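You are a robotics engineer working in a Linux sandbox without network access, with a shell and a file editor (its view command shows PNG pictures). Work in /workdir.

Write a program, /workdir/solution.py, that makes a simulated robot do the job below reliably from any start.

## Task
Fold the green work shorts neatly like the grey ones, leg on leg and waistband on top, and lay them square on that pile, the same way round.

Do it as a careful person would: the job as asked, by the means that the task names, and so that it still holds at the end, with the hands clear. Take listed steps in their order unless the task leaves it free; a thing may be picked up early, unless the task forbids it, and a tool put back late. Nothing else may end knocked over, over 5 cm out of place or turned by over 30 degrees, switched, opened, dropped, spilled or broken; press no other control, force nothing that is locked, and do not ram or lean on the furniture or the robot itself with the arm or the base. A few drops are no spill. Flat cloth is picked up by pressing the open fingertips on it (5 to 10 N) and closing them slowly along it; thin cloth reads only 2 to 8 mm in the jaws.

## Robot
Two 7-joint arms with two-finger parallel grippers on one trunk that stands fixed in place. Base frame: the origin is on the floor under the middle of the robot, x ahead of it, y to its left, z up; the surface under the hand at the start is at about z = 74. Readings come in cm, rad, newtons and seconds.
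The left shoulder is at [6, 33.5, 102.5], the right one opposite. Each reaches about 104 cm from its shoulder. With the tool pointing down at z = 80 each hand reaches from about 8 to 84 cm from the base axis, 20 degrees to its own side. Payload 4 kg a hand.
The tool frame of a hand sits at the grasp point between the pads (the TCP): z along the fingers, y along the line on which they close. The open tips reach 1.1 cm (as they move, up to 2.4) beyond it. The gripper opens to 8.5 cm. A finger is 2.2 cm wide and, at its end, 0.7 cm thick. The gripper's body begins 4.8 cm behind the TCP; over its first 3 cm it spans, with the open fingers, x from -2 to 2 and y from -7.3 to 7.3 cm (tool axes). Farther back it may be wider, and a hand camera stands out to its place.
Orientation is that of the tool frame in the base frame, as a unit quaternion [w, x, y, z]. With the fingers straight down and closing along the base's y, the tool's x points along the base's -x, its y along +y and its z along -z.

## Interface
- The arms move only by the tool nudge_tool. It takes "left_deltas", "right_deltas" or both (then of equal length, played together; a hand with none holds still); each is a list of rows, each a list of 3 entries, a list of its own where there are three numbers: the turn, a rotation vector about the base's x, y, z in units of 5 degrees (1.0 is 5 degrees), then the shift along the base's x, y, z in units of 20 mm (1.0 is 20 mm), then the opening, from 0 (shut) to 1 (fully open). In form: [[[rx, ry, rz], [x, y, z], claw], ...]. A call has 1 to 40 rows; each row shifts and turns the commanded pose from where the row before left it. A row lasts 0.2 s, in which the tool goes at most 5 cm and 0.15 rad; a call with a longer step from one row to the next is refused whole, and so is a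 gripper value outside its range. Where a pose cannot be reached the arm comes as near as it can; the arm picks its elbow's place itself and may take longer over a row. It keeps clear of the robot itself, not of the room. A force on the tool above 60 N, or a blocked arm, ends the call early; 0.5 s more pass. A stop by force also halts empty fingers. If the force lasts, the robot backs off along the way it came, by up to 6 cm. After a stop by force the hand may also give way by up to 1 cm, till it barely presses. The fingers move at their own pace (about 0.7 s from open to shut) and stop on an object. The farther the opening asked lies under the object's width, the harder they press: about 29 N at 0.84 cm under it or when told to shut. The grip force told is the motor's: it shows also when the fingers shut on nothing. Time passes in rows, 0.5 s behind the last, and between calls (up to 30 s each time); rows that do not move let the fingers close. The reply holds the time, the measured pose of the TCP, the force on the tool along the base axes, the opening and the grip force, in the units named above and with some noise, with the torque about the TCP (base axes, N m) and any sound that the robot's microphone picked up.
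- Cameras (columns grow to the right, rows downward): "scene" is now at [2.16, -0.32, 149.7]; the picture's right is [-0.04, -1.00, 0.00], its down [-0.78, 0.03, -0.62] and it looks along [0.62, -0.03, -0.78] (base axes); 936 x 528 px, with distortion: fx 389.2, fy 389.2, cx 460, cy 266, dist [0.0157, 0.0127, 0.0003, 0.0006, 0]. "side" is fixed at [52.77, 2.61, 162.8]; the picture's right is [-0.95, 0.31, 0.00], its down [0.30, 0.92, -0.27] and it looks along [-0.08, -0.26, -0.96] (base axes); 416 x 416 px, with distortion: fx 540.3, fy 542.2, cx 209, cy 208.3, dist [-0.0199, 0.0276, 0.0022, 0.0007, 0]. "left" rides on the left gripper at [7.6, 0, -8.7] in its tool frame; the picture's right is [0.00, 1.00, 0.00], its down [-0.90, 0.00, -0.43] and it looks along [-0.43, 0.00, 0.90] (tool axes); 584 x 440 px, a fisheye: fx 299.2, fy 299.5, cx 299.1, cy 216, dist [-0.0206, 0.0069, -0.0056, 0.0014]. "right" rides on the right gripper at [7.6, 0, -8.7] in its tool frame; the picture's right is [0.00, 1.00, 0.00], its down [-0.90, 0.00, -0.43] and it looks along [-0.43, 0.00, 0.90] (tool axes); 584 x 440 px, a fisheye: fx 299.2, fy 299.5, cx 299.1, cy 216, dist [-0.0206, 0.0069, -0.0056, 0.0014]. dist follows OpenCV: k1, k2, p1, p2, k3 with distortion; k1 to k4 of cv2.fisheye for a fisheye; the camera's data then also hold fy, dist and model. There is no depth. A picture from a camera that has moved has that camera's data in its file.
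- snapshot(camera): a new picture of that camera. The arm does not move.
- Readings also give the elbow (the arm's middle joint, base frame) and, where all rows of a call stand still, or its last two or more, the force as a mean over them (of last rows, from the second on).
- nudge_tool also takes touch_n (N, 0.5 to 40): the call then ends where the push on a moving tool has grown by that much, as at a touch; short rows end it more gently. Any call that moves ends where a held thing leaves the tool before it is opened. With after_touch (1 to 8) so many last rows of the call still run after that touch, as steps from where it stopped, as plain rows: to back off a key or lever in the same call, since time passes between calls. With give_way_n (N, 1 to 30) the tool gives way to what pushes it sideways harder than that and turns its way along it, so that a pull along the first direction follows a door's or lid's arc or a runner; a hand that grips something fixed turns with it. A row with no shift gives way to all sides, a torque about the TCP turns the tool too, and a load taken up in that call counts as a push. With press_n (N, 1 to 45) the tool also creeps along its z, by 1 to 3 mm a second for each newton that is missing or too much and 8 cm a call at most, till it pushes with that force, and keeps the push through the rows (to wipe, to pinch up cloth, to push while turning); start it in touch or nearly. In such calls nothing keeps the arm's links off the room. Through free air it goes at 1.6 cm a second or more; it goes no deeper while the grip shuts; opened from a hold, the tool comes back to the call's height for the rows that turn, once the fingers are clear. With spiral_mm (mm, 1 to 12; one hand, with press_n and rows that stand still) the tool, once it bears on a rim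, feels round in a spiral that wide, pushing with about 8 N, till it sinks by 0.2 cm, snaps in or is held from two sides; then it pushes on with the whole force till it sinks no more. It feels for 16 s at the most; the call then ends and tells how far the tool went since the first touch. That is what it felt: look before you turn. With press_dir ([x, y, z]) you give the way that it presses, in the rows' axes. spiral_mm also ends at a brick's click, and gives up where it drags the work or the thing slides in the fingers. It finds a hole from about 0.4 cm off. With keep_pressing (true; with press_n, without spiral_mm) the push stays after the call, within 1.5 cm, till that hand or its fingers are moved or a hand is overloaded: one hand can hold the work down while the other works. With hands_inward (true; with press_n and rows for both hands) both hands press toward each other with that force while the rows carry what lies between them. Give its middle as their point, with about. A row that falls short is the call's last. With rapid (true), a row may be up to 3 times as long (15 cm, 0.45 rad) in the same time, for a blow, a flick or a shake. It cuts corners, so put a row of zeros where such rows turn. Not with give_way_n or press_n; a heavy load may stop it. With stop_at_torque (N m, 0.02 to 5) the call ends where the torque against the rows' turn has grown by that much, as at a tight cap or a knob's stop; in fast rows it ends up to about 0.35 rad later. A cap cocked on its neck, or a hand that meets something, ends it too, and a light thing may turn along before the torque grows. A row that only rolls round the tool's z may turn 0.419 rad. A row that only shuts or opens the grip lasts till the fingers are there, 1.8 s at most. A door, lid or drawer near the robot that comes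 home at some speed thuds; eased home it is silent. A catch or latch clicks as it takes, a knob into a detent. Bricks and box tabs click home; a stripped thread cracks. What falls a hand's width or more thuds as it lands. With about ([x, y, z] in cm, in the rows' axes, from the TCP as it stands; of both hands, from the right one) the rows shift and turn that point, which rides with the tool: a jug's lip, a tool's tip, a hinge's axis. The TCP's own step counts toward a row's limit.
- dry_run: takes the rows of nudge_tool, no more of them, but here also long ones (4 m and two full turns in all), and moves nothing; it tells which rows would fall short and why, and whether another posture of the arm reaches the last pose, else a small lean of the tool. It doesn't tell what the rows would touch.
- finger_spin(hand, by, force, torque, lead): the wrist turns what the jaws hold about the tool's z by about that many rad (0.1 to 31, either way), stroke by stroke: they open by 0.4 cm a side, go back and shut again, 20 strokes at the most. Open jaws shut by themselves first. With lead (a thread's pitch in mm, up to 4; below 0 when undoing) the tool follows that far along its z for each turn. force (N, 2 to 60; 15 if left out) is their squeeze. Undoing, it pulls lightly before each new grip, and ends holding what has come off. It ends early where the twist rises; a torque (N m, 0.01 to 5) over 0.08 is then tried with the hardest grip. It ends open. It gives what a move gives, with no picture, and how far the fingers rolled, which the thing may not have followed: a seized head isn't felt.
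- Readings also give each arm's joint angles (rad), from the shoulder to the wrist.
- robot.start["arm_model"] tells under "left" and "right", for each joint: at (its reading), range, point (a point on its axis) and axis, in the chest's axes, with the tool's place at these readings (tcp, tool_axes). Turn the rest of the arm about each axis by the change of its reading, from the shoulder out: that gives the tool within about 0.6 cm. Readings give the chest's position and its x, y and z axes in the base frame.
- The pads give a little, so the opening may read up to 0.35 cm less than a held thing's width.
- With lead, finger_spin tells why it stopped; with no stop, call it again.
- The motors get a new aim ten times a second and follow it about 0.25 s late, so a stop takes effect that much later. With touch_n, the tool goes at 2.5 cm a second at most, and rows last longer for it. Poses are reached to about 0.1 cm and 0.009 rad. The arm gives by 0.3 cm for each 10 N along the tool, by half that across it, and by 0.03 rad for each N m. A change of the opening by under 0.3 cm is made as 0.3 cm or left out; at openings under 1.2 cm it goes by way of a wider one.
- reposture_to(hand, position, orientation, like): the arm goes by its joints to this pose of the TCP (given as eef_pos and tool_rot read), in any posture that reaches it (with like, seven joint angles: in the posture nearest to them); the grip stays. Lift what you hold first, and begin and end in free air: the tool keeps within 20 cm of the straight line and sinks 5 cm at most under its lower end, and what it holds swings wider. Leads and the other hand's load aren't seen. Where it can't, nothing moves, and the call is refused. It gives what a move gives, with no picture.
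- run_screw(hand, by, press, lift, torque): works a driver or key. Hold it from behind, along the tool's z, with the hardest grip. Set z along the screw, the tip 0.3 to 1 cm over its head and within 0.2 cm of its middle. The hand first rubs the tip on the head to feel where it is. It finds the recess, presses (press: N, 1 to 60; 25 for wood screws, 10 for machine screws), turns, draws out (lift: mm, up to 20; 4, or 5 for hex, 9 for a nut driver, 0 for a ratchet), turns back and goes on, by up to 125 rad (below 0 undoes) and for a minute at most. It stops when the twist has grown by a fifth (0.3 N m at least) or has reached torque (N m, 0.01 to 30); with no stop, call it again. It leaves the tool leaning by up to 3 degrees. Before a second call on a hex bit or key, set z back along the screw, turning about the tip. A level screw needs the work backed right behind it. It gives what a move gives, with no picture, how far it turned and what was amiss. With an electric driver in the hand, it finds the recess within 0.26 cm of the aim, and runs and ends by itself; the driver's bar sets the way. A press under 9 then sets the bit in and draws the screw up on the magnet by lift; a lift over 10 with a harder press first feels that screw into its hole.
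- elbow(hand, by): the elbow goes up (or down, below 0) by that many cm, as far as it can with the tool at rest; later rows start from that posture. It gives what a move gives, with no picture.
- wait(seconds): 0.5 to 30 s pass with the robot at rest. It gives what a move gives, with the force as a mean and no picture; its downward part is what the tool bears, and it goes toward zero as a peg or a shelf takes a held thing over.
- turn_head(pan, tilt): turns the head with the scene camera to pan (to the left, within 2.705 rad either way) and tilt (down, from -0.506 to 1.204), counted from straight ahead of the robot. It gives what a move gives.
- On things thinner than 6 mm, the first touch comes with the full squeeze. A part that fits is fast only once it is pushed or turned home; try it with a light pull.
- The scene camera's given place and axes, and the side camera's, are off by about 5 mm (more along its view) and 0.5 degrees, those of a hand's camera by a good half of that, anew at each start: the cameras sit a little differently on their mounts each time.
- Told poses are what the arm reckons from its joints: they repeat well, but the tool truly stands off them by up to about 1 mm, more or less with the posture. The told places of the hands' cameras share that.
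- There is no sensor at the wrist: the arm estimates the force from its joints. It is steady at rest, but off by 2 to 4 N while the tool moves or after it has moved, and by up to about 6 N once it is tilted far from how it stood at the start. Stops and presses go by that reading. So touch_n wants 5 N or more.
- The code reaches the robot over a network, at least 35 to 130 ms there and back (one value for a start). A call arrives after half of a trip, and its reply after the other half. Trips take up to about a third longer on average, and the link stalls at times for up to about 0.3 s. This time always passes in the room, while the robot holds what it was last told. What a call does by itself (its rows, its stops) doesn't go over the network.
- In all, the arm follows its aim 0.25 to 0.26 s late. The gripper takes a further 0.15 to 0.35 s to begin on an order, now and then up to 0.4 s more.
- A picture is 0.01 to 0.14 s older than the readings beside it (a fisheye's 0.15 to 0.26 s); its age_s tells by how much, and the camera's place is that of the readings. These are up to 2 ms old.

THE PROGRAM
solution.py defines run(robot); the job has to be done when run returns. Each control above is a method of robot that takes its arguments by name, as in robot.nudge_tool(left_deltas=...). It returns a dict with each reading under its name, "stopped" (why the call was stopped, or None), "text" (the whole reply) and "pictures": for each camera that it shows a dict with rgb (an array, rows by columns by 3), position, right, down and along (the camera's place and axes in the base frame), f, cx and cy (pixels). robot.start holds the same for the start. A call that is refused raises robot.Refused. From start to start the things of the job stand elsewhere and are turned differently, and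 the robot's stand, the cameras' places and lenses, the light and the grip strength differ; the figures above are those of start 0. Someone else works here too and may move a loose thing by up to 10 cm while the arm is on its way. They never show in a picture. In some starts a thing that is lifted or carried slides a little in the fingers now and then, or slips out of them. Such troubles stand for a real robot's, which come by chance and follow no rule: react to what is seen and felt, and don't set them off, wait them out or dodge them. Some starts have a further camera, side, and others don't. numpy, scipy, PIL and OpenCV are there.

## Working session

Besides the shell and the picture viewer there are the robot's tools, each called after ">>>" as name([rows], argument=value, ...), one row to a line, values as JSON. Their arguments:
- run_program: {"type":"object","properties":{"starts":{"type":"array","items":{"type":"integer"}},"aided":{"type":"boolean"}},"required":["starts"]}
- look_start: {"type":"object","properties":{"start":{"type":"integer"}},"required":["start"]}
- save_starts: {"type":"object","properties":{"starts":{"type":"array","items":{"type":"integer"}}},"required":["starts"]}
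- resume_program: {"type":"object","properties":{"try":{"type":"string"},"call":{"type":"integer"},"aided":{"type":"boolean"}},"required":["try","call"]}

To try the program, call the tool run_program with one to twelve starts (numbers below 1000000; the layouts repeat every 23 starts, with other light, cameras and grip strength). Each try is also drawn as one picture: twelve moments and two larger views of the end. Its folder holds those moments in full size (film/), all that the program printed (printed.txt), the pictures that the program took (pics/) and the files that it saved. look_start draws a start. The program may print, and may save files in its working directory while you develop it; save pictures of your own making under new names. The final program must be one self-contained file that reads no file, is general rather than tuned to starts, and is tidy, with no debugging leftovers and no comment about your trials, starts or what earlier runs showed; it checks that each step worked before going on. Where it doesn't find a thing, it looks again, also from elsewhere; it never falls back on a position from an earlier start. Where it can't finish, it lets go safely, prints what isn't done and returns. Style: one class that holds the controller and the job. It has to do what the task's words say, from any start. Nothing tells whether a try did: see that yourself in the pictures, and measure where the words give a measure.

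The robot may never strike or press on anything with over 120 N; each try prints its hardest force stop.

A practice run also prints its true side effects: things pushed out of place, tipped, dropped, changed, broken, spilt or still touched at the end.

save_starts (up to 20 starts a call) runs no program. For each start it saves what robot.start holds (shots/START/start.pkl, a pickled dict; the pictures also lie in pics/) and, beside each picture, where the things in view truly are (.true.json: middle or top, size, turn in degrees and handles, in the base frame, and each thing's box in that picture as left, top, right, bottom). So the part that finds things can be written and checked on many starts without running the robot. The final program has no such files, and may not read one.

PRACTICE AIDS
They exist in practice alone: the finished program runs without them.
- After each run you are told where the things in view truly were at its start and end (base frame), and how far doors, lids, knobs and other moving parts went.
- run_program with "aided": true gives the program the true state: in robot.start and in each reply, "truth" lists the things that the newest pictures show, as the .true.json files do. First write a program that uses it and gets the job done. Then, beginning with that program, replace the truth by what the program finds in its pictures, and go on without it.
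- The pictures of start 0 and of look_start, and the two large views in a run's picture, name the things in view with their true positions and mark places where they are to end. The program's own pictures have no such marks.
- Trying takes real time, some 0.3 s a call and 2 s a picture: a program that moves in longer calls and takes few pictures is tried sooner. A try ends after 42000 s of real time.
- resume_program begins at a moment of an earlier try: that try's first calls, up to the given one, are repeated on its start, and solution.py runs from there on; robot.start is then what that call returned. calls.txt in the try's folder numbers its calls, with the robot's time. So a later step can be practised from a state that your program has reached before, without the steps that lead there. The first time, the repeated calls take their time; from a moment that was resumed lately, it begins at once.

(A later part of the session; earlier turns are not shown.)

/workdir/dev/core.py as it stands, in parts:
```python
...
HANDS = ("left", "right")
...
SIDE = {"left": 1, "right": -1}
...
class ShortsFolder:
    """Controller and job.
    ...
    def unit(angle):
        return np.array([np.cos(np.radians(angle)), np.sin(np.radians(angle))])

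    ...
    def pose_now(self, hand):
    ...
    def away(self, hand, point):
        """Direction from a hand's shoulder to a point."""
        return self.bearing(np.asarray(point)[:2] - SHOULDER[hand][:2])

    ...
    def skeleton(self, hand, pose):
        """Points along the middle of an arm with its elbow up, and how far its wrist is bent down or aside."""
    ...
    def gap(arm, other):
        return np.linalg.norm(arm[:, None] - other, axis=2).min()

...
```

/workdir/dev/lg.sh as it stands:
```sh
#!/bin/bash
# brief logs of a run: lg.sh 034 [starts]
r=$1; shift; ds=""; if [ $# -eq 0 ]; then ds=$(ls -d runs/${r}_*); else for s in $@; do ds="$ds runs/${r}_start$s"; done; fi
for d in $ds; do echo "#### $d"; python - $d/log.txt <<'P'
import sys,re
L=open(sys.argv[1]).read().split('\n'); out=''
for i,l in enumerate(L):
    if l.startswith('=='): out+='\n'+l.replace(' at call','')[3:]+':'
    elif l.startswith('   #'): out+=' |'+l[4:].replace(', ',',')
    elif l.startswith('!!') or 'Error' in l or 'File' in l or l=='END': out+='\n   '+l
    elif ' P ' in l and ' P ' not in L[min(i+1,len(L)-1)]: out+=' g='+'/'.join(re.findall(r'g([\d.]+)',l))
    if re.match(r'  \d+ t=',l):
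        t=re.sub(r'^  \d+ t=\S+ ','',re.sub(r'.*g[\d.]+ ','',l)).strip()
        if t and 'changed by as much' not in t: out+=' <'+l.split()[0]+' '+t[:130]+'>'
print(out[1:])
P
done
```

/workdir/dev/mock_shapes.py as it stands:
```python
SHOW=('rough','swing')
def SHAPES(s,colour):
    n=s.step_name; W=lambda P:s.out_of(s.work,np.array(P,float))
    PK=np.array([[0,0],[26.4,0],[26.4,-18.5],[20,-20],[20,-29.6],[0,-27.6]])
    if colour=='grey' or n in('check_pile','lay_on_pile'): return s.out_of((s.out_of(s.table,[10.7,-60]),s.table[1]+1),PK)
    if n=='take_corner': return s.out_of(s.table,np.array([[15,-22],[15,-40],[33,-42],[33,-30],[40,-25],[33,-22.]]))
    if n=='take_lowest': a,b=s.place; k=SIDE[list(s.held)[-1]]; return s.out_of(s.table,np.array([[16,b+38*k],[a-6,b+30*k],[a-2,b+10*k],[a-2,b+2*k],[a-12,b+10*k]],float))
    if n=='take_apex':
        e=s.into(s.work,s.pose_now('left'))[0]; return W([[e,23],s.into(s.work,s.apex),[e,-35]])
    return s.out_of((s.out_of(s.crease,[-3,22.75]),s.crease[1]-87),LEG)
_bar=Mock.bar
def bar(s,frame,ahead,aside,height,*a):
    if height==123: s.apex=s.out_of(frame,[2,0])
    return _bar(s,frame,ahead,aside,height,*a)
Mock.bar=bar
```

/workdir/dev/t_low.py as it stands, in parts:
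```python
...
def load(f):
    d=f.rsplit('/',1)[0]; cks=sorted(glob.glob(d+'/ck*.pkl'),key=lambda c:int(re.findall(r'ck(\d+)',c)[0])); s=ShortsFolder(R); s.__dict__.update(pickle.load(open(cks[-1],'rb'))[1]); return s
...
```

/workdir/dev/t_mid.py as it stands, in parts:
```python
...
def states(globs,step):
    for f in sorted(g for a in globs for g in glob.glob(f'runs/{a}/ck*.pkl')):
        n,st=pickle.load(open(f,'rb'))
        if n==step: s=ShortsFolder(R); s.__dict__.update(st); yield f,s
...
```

```bash
cd /workdir; cat dev/t_lay.py; cat dev/mock.py | head -70
```

```text
import sys; sys.path.insert(0,'/workdir/dev')
from mock import *
np.set_printoptions(suppress=True,precision=0,linewidth=200)
for n in range(23):
    r=Robot(n); c=Mock(r); r.c=c; c.n=n; c.notes=[]; c.seq=[]; c.survey()
    print(n,'yaw %.0f'%c.table[1],'base',c.into(c.table,[0,0]),'L',c.into(c.table,SHOULDER['left']),'R',c.into(c.table,SHOULDER['right']),'work',c.into(c.table,c.work[0]),'crease',c.into(c.table,c.crease[0]),c.crease[1]-c.table[1],'pile-L %.0f'%np.linalg.norm(c.pile['frame'][0]-SHOULDER['left'][:2]))
"""kinematic mock: python dev/mock.py [layouts]"""
import sys,pickle,traceback,numpy as np,cv2
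sys.path.insert(0,'/workdir/dev')
from scipy.spatial.transform import Rotation as Rot
import core
from core import *
T=pickle.load(open('/workdir/dev/tables.pkl','rb'))
class Robot:
    class Refused(Exception): pass
    def __init__(s,n):
        s.start=pickle.load(open(f'/workdir/shots/{n}/start.pkl','rb')); s.st={k:v for k,v in s.start.items() if k!='pictures'}; s.st['stopped']=None; s.t=0; s.warn={}; s.c=None; s.limit=None
    def nudge_tool(s,**k):
        st=dict(s.st); st['stopped']=None
        H=[h for h in HANDS if h+'_deltas' in k]; n=len(k[H[0]+'_deltas']); assert 1<=n<=40 and all(len(k[h+'_deltas'])==n for h in H)
        for i in range(n):
            for h in H:
                r,d,g=k[h+'_deltas'][i]; r=np.radians(np.array(r)*5); d=np.array(d)*2
                if np.linalg.norm(r)>.15 or np.linalg.norm(d)>5 or not 0<=g<=1: raise s.Refused(f'{r} {d} {g}')
                q=st[h+'_tool_rot']; R=Rot.from_rotvec(r)*Rot.from_quat([*q[1:],q[0]]); q=R.as_quat()
                st[h+'_tool_rot']=[q[3],*q[:3]]; st[h+'_eef_pos']=p=np.array(st[h+'_eef_pos'])+d; st[h+'_finger_gap']=max(.4,g*8.5)
                w=p-30.95*R.apply([0,0,1])-SHOULDER[h]; sp=np.linalg.norm(w)
                up=np.degrees(np.arcsin(w[2]/sp)+np.arccos(np.clip((sp**2+42**2-31.4**2)/(2*sp*42),-1,1)))
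                rel=abs(s.c.wrap(s.c.heading[h]-s.c.away(h,p)))
                for name,v,lim in (('far',sp,73.0),('steep',up,88),('near',-sp,-25),('body',-np.hypot(*p[:2]),-20)):
                    if v>lim: key=(s.c.step_name,h[0],name); s.warn[key]=max(s.warn.get(key,-99),round(v))
            s.t+=.2
            old=s.c.reading; s.c.reading=st; Q={h:s.c.pose_now(h) for h in HANDS}; gp=s.c.gap_between(Q); s.c.reading=old
            for h in HANDS:
                a,b=s.c.skeleton(h,Q[h])
                nk=np.hypot(a[:,0],a[:,1])[a[:,2]>115].min(initial=99)
                if nk<14: key=(s.c.step_name,h[0],'NECK'); s.warn[key]=min(s.warn.get(key,99),round(nk))
                if b<12: key=(s.c.step_name,h[0],'bend'); s.warn[key]=min(s.warn.get(key,99),round(b))
            if gp<15: key=(s.c.step_name,'gap'); s.warn[key]=min(s.warn.get(key,99),round(gp))
            if 'touch_n' in k and s.limit and np.linalg.norm(st['left_eef_pos']-st['right_eef_pos'])>s.limit: st['stopped']='touch'; break
        s.t+=.6; s.st=st; return st
    def reposture_to(s,**k): return s.st
    def turn_head(s,**k): s.t+=1; return s.st
    def snapshot(s,camera): return {'pictures':s.start['pictures']}
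class Mock(ShortsFolder):
    step_name=''
    def gap_between(s,Q): a,b=(s.skeleton(h,Q[h])[0] for h in HANDS); return np.linalg.norm(a[:,None]-b,axis=2).min()
    def find_table(s,c): s.table,s.table_width=T[s.n]; return True
    def poly(s,P):
        corner=P.min(0)-20; m=np.zeros(tuple(np.int32((np.ptp(P,axis=0)+40)/CELL)),np.uint8); cv2.fillPoly(m,[np.int32((P-corner)/CELL)[:,::-1]],1)
        m,o=s.largest(m); cells=corner+np.argwhere(m)*CELL
        d=cv2.distanceTransform(m,cv2.DIST_L2,5)-cv2.distanceTransform(1-m,cv2.DIST_L2,5)
        return dict(corner=corner,cells=cells,cover=cells,edge=corner+o*CELL,area=len(cells)*CELL**2,depth=cv2.GaussianBlur(d*CELL,(0,0),1.))
    def flat(s,u): return (s.out_of(s.work,[u+17.8,27.8]),s.work[1]-90+14)
    def shape_of(s,camera,colour,centre,radius,height): return s.poly(SHAPES(s,colour))
    def silhouette(s):
        if s.step_name in('take_lowest','hand_over'): return np.array([[65,0.]])
        if s.step_name=='lay_on_pile': return np.array([[d,a] for d in np.arange(0,24,.5) for a in np.arange(-14,14,.5)])
        if 'take_apex' in s.seq: return np.array([[54,13],[20,-13.],[0 if s.span()>40 else 10,0]]+[[20,0]]*6600)
        return np.array([[44,13],[20,-13.],[15,0]]+[[20,0]]*5000)
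    def hang(s,*a): r=super().hang(*a); s.place=r[0]; s.notes.append(('hang',r[0])); return r
    def note(s,*v):
        s.notes.append(v)
    def do(s,step):
        s.step_name=step.__name__; s.seq.append(s.step_name)
        if len(s.seq)>40: return None
        try: return step()
        except RuntimeError as e: s.robot.warn['FAIL '+s.step_name]=str(e); raise SystemExit
exec(open('/workdir/dev/mock_shapes.py').read())
if __name__=='__main__':
  for n in [int(a) for a in sys.argv[1:]] or range(23):
    r=Robot(n); c=Mock(r); r.c=c; c.n=n; c.notes=[]; c.seq=[]
    try: c.run()
    except SystemExit: pass
    print(n,f't={r.t:.0f}',c.seq[-1],*[np.round(np.hstack(v[1:4])).astype(int).tolist() for v in c.notes if v[0] in SHOW],*[f"{'.'.join(k) if isinstance(k,tuple) else k}={v}" for k,v in r.warn.items()])
```

```bash
cd /workdir; bash dev/lg.sh 074 90 91 65 | sed -E 's/<[0-9]+ (J|NECK)[^>]*>//g; s/\| tip [^|g]*//g' | cut -c1-260
```

```text
#### runs/074_start90
survey 0 t=0: | work [13.0,-34.7] 16.0 47.0 pile [10.6,-59.3] 0.9
take_corner 5 t=10: g=0.57
take_lowest 16 t=31: g=0.27
stretch 28 t=55: | drape 42.9 12.5 50.0 11.0 1255.5
take_apex 33 t=63: | rough 4.0 25 40 | end [79.7,-29.1] g=0.42
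stretch 43 t=83: | drape 43.0 -1.5 55.5 5.6 1553.0
turn_over 48 t=92:  
take_seam 50 t=102: g=0.53/0.34 | span 43.2
lay_again 60 t=119:  
fold_legs 63 t=131: | close [14.8,22.1] [25.8,-22.8] 46.3 [0.1,-0.4,-0.6,-1.0]
check_legs 68 t=139: | half 1141.2 [0.4,1.5] [0.0,0.2] [-0.2,0.1] [-0.9,-0.4] [-0.9,0.6] [0.7,1.1] [-0.2,1.8] [-1.1,0.6] [-0.5,0.5]
take_middle 73 t=149: | middle [0.0,2.0,78.2] [0.0,2.0,48.0] g=1.06/1.03
lay_on_pile 78 t=163: | swing 0 5 20 [5.5,-3.0] [4.3,-24.8] <80 left hand out of reach, approached as far as the arm can: row 7 (row 7: the arm would meet the other arm; short by 1.7 cm and 0.05> <81 left hand out of reach, approached as far as the arm can: ro
   !! FAIL a move fell 34 cm short (None)
recover 83 t=172:
take_lowest 83 t=172: g=0.68
stretch 97 t=202:
take_lowest 100 t=210: g=0.8
stretch 114 t=237: | drape 42.9 7.5 52.0 8.7 1335.2
take_apex 119 t=246: | rough 4.0 25 40 | end [79.7,-29.1] g=0.61
stretch 129 t=265: | drape 43.0 3.5 51.5 3.4 1060.8
take_lowest 134 t=276: g=0.3
stretch 148 t=302: | drape 42.9 11.5 43.0 1.7 1088.0
take_waist 153 t=311: | rough -5.0 0 40 | end [75.4,-22.9] g=0.3
stretch 166 t=338: | drape 43.0 13.5 47.0 2.4 1339.5
take_waist 171 t=347: | rough -5.0 0 40 | end [75.4,-22.9] g=0.42
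stretch 182 t=369: | drape 43.0 10.5 50.0 10.8 1311.8
take_apex 187 t=378:
take_lowest 187 t=378: g=0.34
stretch 201 t=408:
   END
#### runs/074_start91
survey 0 t=0: | work [14.0,-35.1] 18.0 49.0 pile [9.9,-60.3] 0.9
take_corner 5 t=10: g=0.45
take_lowest 16 t=28: g=0.33
stretch 28 t=56: | drape 43.0 1.5 45.0 10.7 852.0
take_lowest 33 t=64: g=0.45
stretch 47 t=89: | drape 43.0 18.5 41.0 7.1 799.5
take_lowest 52 t=97: g=0.72
stretch 66 t=123: | drape 42.9 13.5 44.0 -13.9 1063.0
hand_over 71 t=132: g=0.39
take_lowest 87 t=161: g=0.51
stretch 99 t=188: | drape 42.9 9.5 41.5 14.0 876.0
take_lowest 104 t=198: g=0.45
stretch 118 t=224: | drape 43.0 14.0 46.5 13.7 1049.2
take_apex 123 t=233: | rough 4.0 25 40 | end [81.7,-26.2] g=0.6
stretch 133 t=256: | drape 42.4 -0.5 52.5 4.0 1228.0
turn_over 138 t=265:
take_seam 140 t=275: g=0.51/0.84 | span 42.6
lay_again 153 t=292: 
fold_legs 156 t=303: | close [16.1,20.1] [25.2,-24.4] 45.5 [-0.1,-0.8,-1.3,-3.6]
take_seam 159 t=306: g=0.93/0.36 | span 43.3
lay_again 169 t=322: 
fold_legs 172 t=334: | close [16.6,22.9] [27.9,-22.7] 46.9 [-0.2,-0.9,-2.3,-4.9]
take_seam 175 t=337: g=0.21/0.24 | span 44.8
lay_again 185 t=349:
fold_legs 188 t=362: | close [16.9,20.7] [27.0,-21.6] 43.5 [-1.5,-1.4,-2.0,-4.5]
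take_seam 191 t=366: g=0.33/0.39 | span 41.9
stretch 201 t=381:
   END
#### runs/074_start65
survey 0 t=0: | work [14.0,-35.1] 20.0 45.0 pile [11.3,-60.3] 1.6
take_corner 5 t=10: g=0.53
take_lowest 16 t=31: g=0.31
stretch 28 t=57: | drape 43.0 12.0 48.0 10.8 1342.5
take_apex 33 t=66: | rough 4.0 25 40 | end [78.7,-35.8] g=0.43
stretch 45 t=89: | drape 42.9 -1.0 51.5 5.7 1444.5
turn_over 50 t=99: 
take_seam 52 t=109: g=0.28/0.31 | span 45.1
lay_again 64 t=129: 
fold_legs 67 t=140: | close [18.6,20.0] [24.3,-23.7] 44.0 [-0.7,-1.4,-2.2,-4.9]
take_seam 70 t=143: g=0.65/0.65 | span 43.7
lay_again 80 t=161: 
fold_legs 83 t=173: | close [15.7,19.6] [24.9,-25.0] 45.5 [-0.8,-0.5,-0.8,-2.6]
take_seam 86 t=176: g=0.37/0.37 | span 44.0
lay_again 96 t=194: 
fold_legs 99 t=206: | close [15.7,21.6] [26.2,-21.9] 44.8 [-0.8,-1.1,-1.3,-2.9]
take_seam 102 t=210: g=0.4/0.47 | span 43.4
lay_again 112 t=226: 
fold_legs 115 t=237: | close [14.3,21.4] [24.4,-22.3] 44.8 [-1.1,-0.8,-1.2,-3.4]
take_seam 118 t=241: g=0.37/0.25 | span 43.8
lay_again 128 t=258: 
fold_legs 131 t=270: | close [14.8,22.7] [23.3,-21.6] 45.1 [-0.8,-1.2,-1.9,-4.5]
take_seam 134 t=273: g=0.4/0.68 | span 43.5
lay_again 144 t=286: 
fold_legs 147 t=298: | close [14.0,20.6] [22.9,-23.5] 45.0 [-0.4,0.3,0.3,0.3]
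check_legs 152 t=308: | half 1055.3 [0.0,2.3] [-1.2,-0.8] [-1.9,-1.4] [-2.0,-1.6] [-1.1,-0.3] [-0.1,1.1] [-0.9,0.4] [-1.6,0.7] [-1.9,-0.3] g=0.47/0.53
stretch 164 t=328: | drape 42.5 -1.0 26.5 -18.8 1040.8
take_lowest 168 t=335: g=0.31
stretch 182 t=361: | drape 43.0 12.0 53.0 7.8 1163.5
take_apex 187 t=369: | rough 4.0 25 40 | end [78.7,-35.8] g=0.25
stretch 197 t=389:
   END
```

```bash
cd /workdir; sed -n '/== take_middle at call 73/,/== take_lowest/p' runs/074_start90/log.txt | cut -c1-420; python dev/t_lay.py; python dev/mock.py 2>&1 | cut -c1-260
```

```text
== take_middle at call 73 t=149
   # middle [0.0, 2.0, 78.2] [0.0, 2.0, 48.0]
  74 t=153/3145  r [60.4, -28.5, 81.5] F[-3, -1, 0] g8.06  
  75 t=156/3151  l [37.7, -29.1, 81.2] F[1, -1, 3] g8.09  
  76 t=157/3161  l [37.6, -29.2, 76.4] F[-2, -2, 2] g8.09 r [60.4, -28.6, 76.3] F[-2, 0, 0] g8.06  
  77 t=159/3191 P l [37.5, -29.2, 76.0] F[-2, -2, 3] g8.09 r [60.4, -28.5, 75.7] F[-3, 1, 6] g8.09  
  78 t=163/3299 P l [37.7, -29.4, 77.0] F[-3, 0, 8] g1.06 r [60.5, -28.5, 76.9] F[-1, 1, 9] g1.03  
== lay_on_pile at call 78 t=163
   # swing 0 5 20 [5.5, -3.0] [4.3, -24.8]
  79 t=165/3340  l [37.6, -29.2, 81.5] F[0, 0, 1] g0.99 r [60.3, -28.5, 81.3] F[-2, 1, 0] g0.87  
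  80 t=167/3376  l [39.1, -29.9, 99.5] F[0, -1, -1] g0.95 r [61.7, -34.0, 100.8] F[-4, -1, -2] g0.87  left hand out of reach, approached as far as the arm can: row 7 (row 7: the arm would meet the other arm; short by 1.7 cm and 0.052 rad) 
  81 t=171/3434  l [40.9, -31.2, 101.7] F[0, 1, -2] g0.95 r [63.0, -36.6, 102.7] F[-4, 0, 0] g0.87  left hand out of reach, approached as far as the arm can: row 2 (row 2: the arm would meet the other arm; short by 0.9 cm and 0.035 rad) 
  82 t=172/3447  l [41.1, -31.3, 101.8] F[2, -1, -1] g0.95 r [63.5, -38.0, 103.5] F[-3, 0, -1] g0.87  left hand out of reach, approached as far as the arm can: row 1 (row 1: the arm would meet the other arm; short by 1.5 cm and 0.052 rad) 
  83 t=172/3458  l [41.4, -31.4, 102.2] F[2, -2, -2] g0.95 r [63.7, -38.7, 104.0] F[-5, 2, -2] g0.87  left hand out of reach, approached as far as the arm can: row 1 (row 1: the arm would meet the other arm; short by 1.3 cm and 0.035 rad) 
!! FAIL a move fell 34 cm short (None)
== recover at call 83 t=172
== take_lowest at call 83 t=172
0 yaw 6 base [-34. -20.] L [-24.  13.] R [-31. -54.] work [ 12. -34.] crease [ 12. -34.] 6.0 pile-L 81
1 yaw 0 base [-26. -17.] L [-20.  17.] R [-20. -50.] work [ 14. -35.] crease [ 15. -35.] 12.0 pile-L 83
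2 yaw -3 base [-21.  -9.] L [-16.  25.] R [-13. -42.] work [ 14. -36.] crease [ 20. -36.] 20.0 pile-L 89
3 yaw 3 base [-31. -25.] L [-23.   8.] R [-27. -59.] work [ 12. -34.] crease [ 12. -34.] 6.0 pile-L 76
4 yaw 9 base [-25. -32.] L [-13.   1.] R [-24. -66.] work [ 14. -34.] crease [ 23. -34.] 6.0 pile-L 65
5 yaw 33 base [-49. -23.] L [-25.   1.] R [-62. -55.] work [  7. -32.] crease [  7. -32.] 0.0 pile-L 71
6 yaw -12 base [-36. -42.] L [-37.  -8.] R [-23. -74.] work [  9. -33.] crease [  9. -33.] 2.0 pile-L 71
7 yaw 10 base [-32. -19.] L [-20.  13.] R [-32. -53.] work [ 12. -34.] crease [ 12. -34.] 6.0 pile-L 79
8 yaw -9 base [-32.  -2.] L [-31.  32.] R [-20. -35.] work [ 13. -34.] crease [ 13. -34.] 20.0 pile-L 101
9 yaw 13 base [-29. -17.] L [-16.  14.] R [-31. -51.] work [ 13. -34.] crease [ 13. -34.] 6.0 pile-L 79
10 yaw 12 base [-30.  -5.] L [-17.  27.] R [-31. -39.] work [ 11. -34.] crease [ 11. -34.] 6.0 pile-L 91
11 yaw 7 base [-20. -19.] L [-10.  13.] R [-18. -53.] work [ 14. -34.] crease [ 21. -34.] 6.0 pile-L 76
12 yaw 9 base [-33. -21.] L [-22.  11.] R [-33. -55.] work [ 11. -33.] crease [ 11. -33.] 4.0 pile-L 78
13 yaw 5 base [-26. -29.] L [-17.   4.] R [-23. -62.] work [ 14. -34.] crease [ 19. -34.] 6.0 pile-L 70
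14 yaw -1 base [-20. -16.] L [-14.  18.] R [-13. -49.] work [ 14. -35.] crease [ 22. -35.] 14.0 pile-L 81
15 yaw -3 base [-30. -33.] L [-26.   0.] R [-22. -67.] work [ 14. -34.] crease [ 14. -34.] 6.0 pile-L 71
16 yaw 0 base [-19. -36.] L [-13.  -3.] R [-13. -70.] work [ 14. -33.] crease [ 23. -33.] 2.0 pile-L 62
17 yaw -9 base [-30. -35.] L [-30.  -1.] R [-19. -67.] work [ 13. -34.] crease [ 13. -34.] 6.0 pile-L 71
18 yaw 35 base [-38. -16.] L [-14.   8.] R [-53. -47.] work [ 10. -33.] crease [ 10. -33.] 0.0 pile-L 73
19 yaw -13 base [-30. -13.] L [-32.  21.] R [-17. -45.] work [ 14. -36.] crease [ 14. -36.] 20.0 pile-L 91
20 yaw -6 base [-31. -16.] L [-29.  18.] R [-22. -48.] work [ 14. -36.] crease [ 15. -36.] 20.0 pile-L 88
21 yaw -14 base [-31. -19.] L [-33.  14.] R [-17. -51.] work [ 14. -35.] crease [ 14. -35.] 18.0 pile-L 87
22 yaw -3 base [-27.  -6.] L [-23.  28.] R [-19. -39.] work [ 14. -35.] crease [ 15. -35.] 18.0 pile-L 94
0 t=139 check_pile [4, 25, 40] [0, 5, 0]
1 t=139 check_pile [4, 25, 40] [0, 5, 0] take_middle.gap=14 lay_on_pile.gap=15
2 t=141 check_pile [4, 25, 40] [0, 5, 12] take_middle.gap=13 lay_on_pile.gap=14
3 t=138 check_pile [4, 25, 40] [0, 5, 0] lay_on_pile.gap=15
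4 t=139 check_pile [4, 25, 40] [0, 5, 0]
5 t=139 check_pile [1, 45, 26] [0, -4, 0] take_middle.l.steep=88 take_middle.gap=10 lay_on_pile.gap=11
6 t=138 check_pile [4, 25, 40] [0, 5, 0]
7 t=139 check_pile [4, 25, 40] [0, 5, 0] lay_on_pile.gap=15
8 t=146 check_pile [4, 25, 40] [5, 5, 34] take_middle.gap=15 lay_on_pile.gap=15 lay_on_pile.l.bend=9
9 t=140 check_pile [4, 25, 40] [0, 5, 0] lay_on_pile.gap=15
10 t=141 check_pile [4, 25, 40] [0, 5, 16]
11 t=138 check_pile [4, 25, 40] [0, 5, 0] lay_on_pile.gap=15
12 t=139 check_pile [4, 25, 40] [0, 5, 0] lay_on_pile.gap=14
13 t=139 check_pile [4, 25, 40] [0, 5, 0] lay_on_pile.gap=15
14 t=140 check_pile [4, 25, 40] [0, 5, 0] turn_over.r.steep=90 lay_again.r.steep=90 take_middle.gap=14 lay_on_pile.gap=15
15 t=137 check_pile [4, 25, 40] [0, 5, 0]
16 t=138 check_pile [4, 25, 40] [0, 5, 0] stretch.l.steep=90
17 t=136 check_pile [4, 25, 40] [0, 5, 0]
18 t=139 check_pile [-2, 45, 40] [0, 2, 0] stretch.l.steep=91 take_middle.l.steep=91 take_middle.gap=14 lay_on_pile.gap=14
19 t=140 check_pile [4, 25, 40] [0, 5, 28] take_middle.gap=13 lay_on_pile.gap=15
20 t=139 check_pile [4, 25, 40] [0, 5, 18] take_middle.gap=12 lay_on_pile.gap=14
21 t=139 check_pile [4, 25, 40] [0, 5, 20] take_middle.gap=13 lay_on_pile.gap=15
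22 t=140 check_pile [4, 25, 40] [0, 5, 26] survey.r.steep=103 take_middle.gap=14 lay_on_pile.gap=14
```

```bash
cd /workdir; cat dev/t_mid.py; cat dev/t_gap.py | head -20; python - <<'E'
import sys; sys.path.insert(0,'/workdir/dev')
from t_low import *
np.set_printoptions(suppress=True,precision=1,linewidth=200)
for k in (78,83):
    s=ShortsFolder(R); s.__dict__.update(pickle.load(open(f'runs/074_start90/ck{k}.pkl','rb'))[1])
    sk={h:s.skeleton(h,s.pose_now(h))[0] for h in HANDS}
    for h in HANDS: print(h,s.pose_now(h),'elbow',np.array(s.reading[h+'_elbow']),sk[h][12],'wrist',sk[h][24],np.array(s.reading[h+'_joint angles']))
    print(s.gap(*sk.values()))
E
```

```text
import sys; sys.path.insert(0,'/workdir/dev')
from t_low import *
def states(globs,step):
    for f in sorted(g for a in globs for g in glob.glob(f'runs/{a}/ck*.pkl')):
        n,st=pickle.load(open(f,'rb'))
        if n==step: s=ShortsFolder(R); s.__dict__.update(st); yield f,s
if __name__=='__main__':
  for f,s in states(sys.argv[1:],'take_middle'):
    out=s.leg[1]+90; pts=dict(zip(HANDS,s.out_of(s.leg,[[25.3,INSET],[26,25]]))); O={h:[] for h in HANDS}
    for h,turn,lean in itertools.product(HANDS,range(0,81,10),(-10,0,8,14,20,26,32,38)):
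        try: p=s.touch_pose(h,pts[h],out-turn*SIDE[h],WIDE,6.,give=0,preferred=lean,reverse=99); O[h].append((turn,round(np.linalg.norm(p[4:])),*s.skeleton(h,p)))
        except RuntimeError: pass
    print(f[5:],'out %.0f awayR %.0f awayL %.0f dR %.0f dL %.0f'%(out,s.away('right',pts['right']),s.away('left',pts['left']),*[np.linalg.norm(pts[h]-SHOULDER[h][:2]) for h in('right','left')]))
    for rt in (0,10):
        line=''
        for lt in (0,20,30,40,50,60,70):
            c=[(round(np.linalg.norm(l[2][:,None]-r[2],axis=2).min(),1),l[1],round(l[3]),r[1],round(r[3])) for l in O['left'] for r in O['right'] if l[0]==lt and r[0]==rt and l[3]>32 and r[3]>22]
            if c: m=max(c); line+=f' | {lt}: {m[0]} L{m[1]}/{m[2]} R{m[3]}/{m[4]}'
        print('  rt',rt,line)
import sys; sys.path.insert(0,'/workdir/dev')
from mock import *
np.set_printoptions(suppress=True,precision=0,linewidth=200)
om=Mock.move
def mv(s,paths,**k):
    if s.step_name in sys.argv[1].split(','):
        P={h:np.atleast_2d(paths[h]) if h in paths else None for h in HANDS}; n=len([p for p in P.values() if p is not None][0])
        for i in range(n):
            q={h:P[h][i] if P[h] is not None else s.pose_now(h) for h in HANDS}
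            print(s.step_name[:8],*[f"{q[h]} w{q[h][:3]-33.35*s.axis_of(q[h])}" for h in HANDS],round(s.gap_between(q)))
    om(s,paths,**k)
Mock.move=mv
for n in map(int,sys.argv[2:]):
    print('#',n); r=Robot(n); c=Mock(r); r.c=c; c.n=n; c.notes=[]; c.seq=[]; c.run()
left [ 37.8 -29.4  74.6   3.3   2.3  -0.5] elbow [ 18.3  -4.8 116.2] [ 23.3  -2.  116.8] wrist [ 36.5 -29.1 107.9] [ 1.3  1.2  0.6  0.7 -0.5  1.3 -1. ]
right [ 60.6 -28.5  74.5   2.9   2.4   0.1] elbow [ 36.9 -22.9 129.2] [ 37.3 -30.6 130.3] wrist [ 59.2 -28.5 107.9] [ 0.3  0.9  0.4  1.5 -0.5  0.8  0.3]
15.363490897757293
left [ 41.9 -32.3 100.  -10.2  12.1 -22.1] elbow [ 29.9  11.1 129.3] [ 20.1   7.6 132.4] wrist [ 35.1 -19.9 130.2] [ 0.8  0.9 -0.9  0.9  0.8  1.2 -1.2]
right [ 63.9 -38.7 101.6 -14.4   4.8  -0.6] elbow [ 31.1 -29.4 136.1] [ 30.  -35.6 136.9] wrist [ 61.2 -38.4 134.8] [ 0.2  0.6  0.6  1.  -0.3  1.5  0.1]
17.428698066938257
```

```bash
cd /workdir; python - <<'E'
import sys; sys.path.insert(0,'/workdir/dev')
from t_mid import *
np.set_printoptions(suppress=True,precision=1,linewidth=200)
for st in('lay_on_pile',):
  for f,s in states(['066*','073*','074*'],st):
    o=f[5:]; sk={};real={}
    for h in HANDS:
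        sk[h]=a=s.skeleton(h,s.pose_now(h))[0]; e=np.array(s.reading[h+'_elbow']); n=s.unit(s.away(h,a[24])+90*SIDE[h])
        o+=f' {h[0]} out {(e-a[12])[:2]@n:.0f} j3 {s.reading[h+"_joint angles"][2]:.1f}'
        real[h]=np.vstack([np.linspace(a[0],e,12),np.linspace(e,a[24],12),a[24:]])
    print(o,'gap %.1f real %.1f'%(s.gap(*sk.values()),s.gap(*real.values())))
E
grep -l "elbow(" dev/*.py | head; grep -c "meet the other" runs/07[34]*/log.txt | grep -v ':0'
```

```text
066_start10/ck97.pkl l out -4 j3 0.3 r out 6 j3 -0.3 gap 16.3 real 18.0
066_start12/ck78.pkl l out -1 j3 0.1 r out 2 j3 -0.1 gap 16.6 real 17.5
066_start15/ck80.pkl l out -9 j3 0.4 r out 2 j3 -0.1 gap 17.3 real 18.6
066_start16/ck94.pkl l out -9 j3 0.5 r out 2 j3 -0.1 gap 19.0 real 20.1
066_start18/ck78.pkl l out -13 j3 0.6 r out 2 j3 -0.1 gap 16.5 real 18.0
066_start19/ck78.pkl l out -6 j3 0.6 r out 3 j3 -0.1 gap 16.7 real 16.9
066_start2/ck78.pkl l out -5 j3 0.5 r out 5 j3 -0.2 gap 15.7 real 15.9
066_start20/ck81.pkl l out -5 j3 0.4 r out -2 j3 0.2 gap 15.9 real 14.2
066_start40/ck95.pkl l out -8 j3 0.4 r out 4 j3 -0.3 gap 17.8 real 20.0
066_start44/ck96.pkl l out -6 j3 0.7 r out 3 j3 -0.1 gap 16.0 real 16.0
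073_start100/ck135.pkl l out -7 j3 0.5 r out 2 j3 -0.1 gap 16.2 real 16.2
073_start24/ck79.pkl l out -10 j3 0.6 r out 2 j3 -0.1 gap 16.6 real 16.4
073_start33/ck81.pkl l out -14 j3 0.7 r out -4 j3 0.2 gap 17.7 real 15.5
073_start41/ck96.pkl l out -18 j3 0.8 r out -1 j3 0.1 gap 13.4 real 14.2
073_start42/ck78.pkl l out -5 j3 0.5 r out -6 j3 0.3 gap 15.5 real 12.8
073_start67/ck146.pkl l out -6 j3 0.6 r out -2 j3 0.1 gap 15.1 real 13.7
074_start123/ck82.pkl l out -7 j3 0.5 r out -0 j3 0.0 gap 16.3 real 15.7
074_start26/ck80.pkl l out 0 j3 0.0 r out 4 j3 -0.2 gap 16.6 real 18.3
074_start30/ck112.pkl l out -3 j3 0.2 r out 3 j3 -0.1 gap 17.1 real 18.5
074_start36/ck96.pkl l out -9 j3 0.5 r out 1 j3 -0.1 gap 16.4 real 16.7
074_start37/ck79.pkl l out -10 j3 0.6 r out -3 j3 0.2 gap 15.7 real 13.2
074_start55/ck97.pkl l out -3 j3 0.2 r out 6 j3 -0.3 gap 16.5 real 19.0
074_start56/ck79.pkl l out -15 j3 0.8 r out 3 j3 -0.1 gap 17.6 real 17.5
074_start90/ck78.pkl l out -6 j3 0.6 r out -8 j3 0.4 gap 15.4 real 11.5
dev/e5.py
runs/073_start42/log.txt:1
runs/073_start54/log.txt:6
runs/074_start90/log.txt:4
```

```bash
cd /workdir; grep -n "elbow(" dev/e5.py | cut -c1-250; grep -l "elbow" runs/*/calls.txt | head; grep -h -B1 -A1 "elbow" runs/*/calls.txt | head -12 | cut -c1-200; grep -h -B1 "reposture" runs/07*/calls.txt | head | cut -c1-120; grep "meet the other" runs/073_start42/log.txt runs/073_start54/log.txt | cut -c1-300; grep -h -o "ELBOW [-0-9]*" runs/06*/log.txt runs/07*/log.txt | sort | uniq -c
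```

```text
27:    c.st=robot.elbow(hand='right',by=15); c.log('elbow'); P(c.st['text']); rec('elbow')
runs/008_start11/calls.txt
46 60.4 s dry_run
47 61.7 s elbow
48 63.8 s nudge_tool
1 6.0 s nudge_tool
2 13.2 s reposture_to
--
1 5.8 s nudge_tool
2 13.0 s reposture_to
--
1 5.8 s nudge_tool
2 13.0 s reposture_to
runs/073_start42/log.txt:  80 t=169/3057  l [41.2, -34.7, 102.7] F[3, 1, -2] g0.69 r [63.2, -40.7, 104.5] F[-5, 2, -2] g0.76  left hand out of reach, approached as far as the arm can: row 9 (row 9: the arm would meet the other arm; short by 1.9 cm and 0.052 rad) 
runs/073_start54/log.txt:  25 t=50/833  r [48.5, -18.9, 90.8] F[0, -1, 2] g5.0  right hand out of reach, approached as far as the arm can: row 10 (row 10: the arm would meet the other arm; short by 0.8 cm and 0.122 rad) 
runs/073_start54/log.txt:  27 t=52/863  r [48.5, -18.9, 90.8] F[0, -2, 2] g5.0  right hand out of reach, approached as far as the arm can: row 2 (row 2: the arm would meet the other arm; short by 0.8 cm and 0.122 rad) 
runs/073_start54/log.txt:  38 t=76/1380  r [48.8, -18.6, 90.8] F[0, -2, 1] g5.0  right hand out of reach, approached as far as the arm can: row 7 (row 7: the arm would meet the other arm; short by 0.4 cm and 0.07 rad) 
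runs/073_start54/log.txt:  39 t=77/1400  r [48.8, -18.6, 90.8] F[0, -1, 1] g5.0  right hand out of reach, approached as far as the arm can: row 1 (row 1: the arm would meet the other arm; short by 0.5 cm and 0.105 rad) 
runs/073_start54/log.txt:  50 t=102/2047  r [47.7, -19.4, 90.8] F[1, -2, 0] g5.0  right hand out of reach, approached as far as the arm can: row 7 (row 7: the arm would meet the other arm; short by 0.9 cm and 0.122 rad) 
runs/073_start54/log.txt:  51 t=103/2073  r [47.6, -19.3, 90.7] F[0, -3, 1] g5.0  right hand out of reach, approached as far as the arm can: row 1 (row 1: the arm would meet the other arm; short by 0.5 cm and 0.087 rad) 
```

```bash
cd /workdir; grep -n -i -B3 -A3 "elbow" runs/008_start11/printed.txt runs/008_start11/log.txt 2>/dev/null | cut -c1-300 | tail -30; cat dev/ed.py; cat dev/mock_shapes.py
```

```text
runs/008_start11/log.txt-63-right_finger_gap: 0.0
runs/008_start11/log.txt-64-right_grip_force: 32.3
runs/008_start11/log.txt-65-right_joint angles: [0.307, 1.084, 0.346, 0.977, -0.337, 1.133, 0.016]
runs/008_start11/log.txt:66:right_elbow: [41.7, -22.31, 121.99]
runs/008_start11/log.txt-67-right joints allow a turn about the tool's z of: [3.316, -3.491]
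runs/008_start11/log.txt-68-chest position: [-0.0, 0.0, 102.49]
runs/008_start11/log.txt-69-chest axes: [[1.0, 0.0, 0.0], [0.0, 1.0, 0.0], [0.0, 0.0, 1.0]]
runs/008_start11/log.txt-70-head pan, tilt: [0.086, 1.028]
runs/008_start11/log.txt-71-right hand would fall short: row 1 (row 1: joint 4 at its end (1 is at the shoulder); short by 11.5 cm and 0.0 rad; no clear posture reaches the last pose from here)
runs/008_start11/log.txt-72-{'stopped': None, 'text': 'every row is in reach', 'every row is in reach': '', 'truth': [{'name': 'green shorts', 'centre': [44.3, -2.2, 77.3], 'corners': [[57.2, -6.6, 75.0], [46.7, 10.5, 74.2], [32.1, -6.6, 74.3], [46.2, -15.6, 74.8]], 'top_z': 86.1, 'own_corners': [[3
runs/008_start11/log.txt:73:[elbow] t=61.7 real=50 | l [64.98, 11.93, 80.01] F[-1.9, -0.1, 0.9] gap 8.52 | r [70.01, -21.93, 77.46] F[0.2, -0.4, -1.1] gap 0.0  right hand out of reach, approached as far as the arm can: row 1
runs/008_start11/log.txt-74-clock: 61.7
runs/008_start11/log.txt-75-left_eef_pos: [64.98, 11.93, 80.01]
runs/008_start11/log.txt-76-left_tool_rot: [0.002, 1.0, 0.0, 0.002]
--
runs/008_start11/log.txt-79-left_finger_gap: 8.52
runs/008_start11/log.txt-80-left_grip_force: 0.1
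runs/008_start11/log.txt-81-left_joint angles: [0.044, 1.1, -0.737, 1.073, 0.696, 1.194, -0.731]
runs/008_start11/log.txt:82:left_elbow: [43.31, 32.09, 121.97]
runs/008_start11/log.txt-83-right_eef_pos: [70.01, -21.93, 77.46]
runs/008_start11/log.txt-84-right_tool_rot: [0.0, 1.0, 0.002, -0.001]
runs/008_start11/log.txt-85-right_wrist_force: [0.2, -0.4, -1.1]
--
runs/008_start11/log.txt-87-right_finger_gap: 0.0
runs/008_start11/log.txt-88-right_grip_force: 32.3
runs/008_start11/log.txt-89-right_joint angles: [0.246, 1.073, 0.194, 0.972, -0.19, 1.115, -0.061]
runs/008_start11/log.txt:90:right_elbow: [42.1, -24.5, 122.39]
runs/008_start11/log.txt-91-right hand out of reach, approached as far as the arm can: row 1
runs/008_start11/log.txt-92-chest position: [-0.0, 0.0, 102.49]
runs/008_start11/log.txt-93-chest axes: [[1.0, 0.0, 0.0], [0.0, 1.0, 0.0], [0.0, 0.0, 1.0]]
def sub(f,a,b):
    f='/workdir/dev/src/'+{'h':'00_head','m':'10_motion','s':'20_sight','p':'30_spread','f':'40_fold','j':'90_job'}[f]+'.py'
    s=open(f).read(); assert s.count(a)==1,(f,a,s.count(a)); open(f,'w').write(s.replace(a,b))
def method(f,name,text):
    """replace a whole method"""
    import re
    f='/workdir/dev/src/'+{'h':'00_head','m':'10_motion','s':'20_sight','p':'30_spread','f':'40_fold','j':'90_job'}[f]+'.py'
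    s=open(f).read(); a=s.index(f'    def {name}('); m=re.search(r'\n(    def |    @|    # ---|\ndef )',s[a:]); b=a+m.start()+1 if m else len(s)
    open(f,'w').write(s[:a]+(text.strip('\n')+'\n\n' if text else '')+s[b:])
SHOW=('rough','swing')
def SHAPES(s,colour):
    n=s.step_name; W=lambda P:s.out_of(s.work,np.array(P,float))
    PK=np.array([[0,0],[26.4,0],[26.4,-18.5],[20,-20],[20,-29.6],[0,-27.6]])
    if colour=='grey' or n in('check_pile','lay_on_pile'): return s.out_of((s.out_of(s.table,[10.7,-60]),s.table[1]+1),PK)
    if n=='take_corner': return s.out_of(s.table,np.array([[15,-22],[15,-40],[33,-42],[33,-30],[40,-25],[33,-22.]]))
    if n=='take_lowest': a,b=s.place; k=SIDE[list(s.held)[-1]]; return s.out_of(s.table,np.array([[16,b+38*k],[a-6,b+30*k],[a-2,b+10*k],[a-2,b+2*k],[a-12,b+10*k]],float))
    if n=='take_apex':
        e=s.into(s.work,s.pose_now('left'))[0]; return W([[e,23],s.into(s.work,s.apex),[e,-35]])
    return s.out_of((s.out_of(s.crease,[-3,22.75]),s.crease[1]-87),LEG)
_bar=Mock.bar
def bar(s,frame,ahead,aside,height,*a):
    if height==123: s.apex=s.out_of(frame,[2,0])
    return _bar(s,frame,ahead,aside,height,*a)
Mock.bar=bar
```

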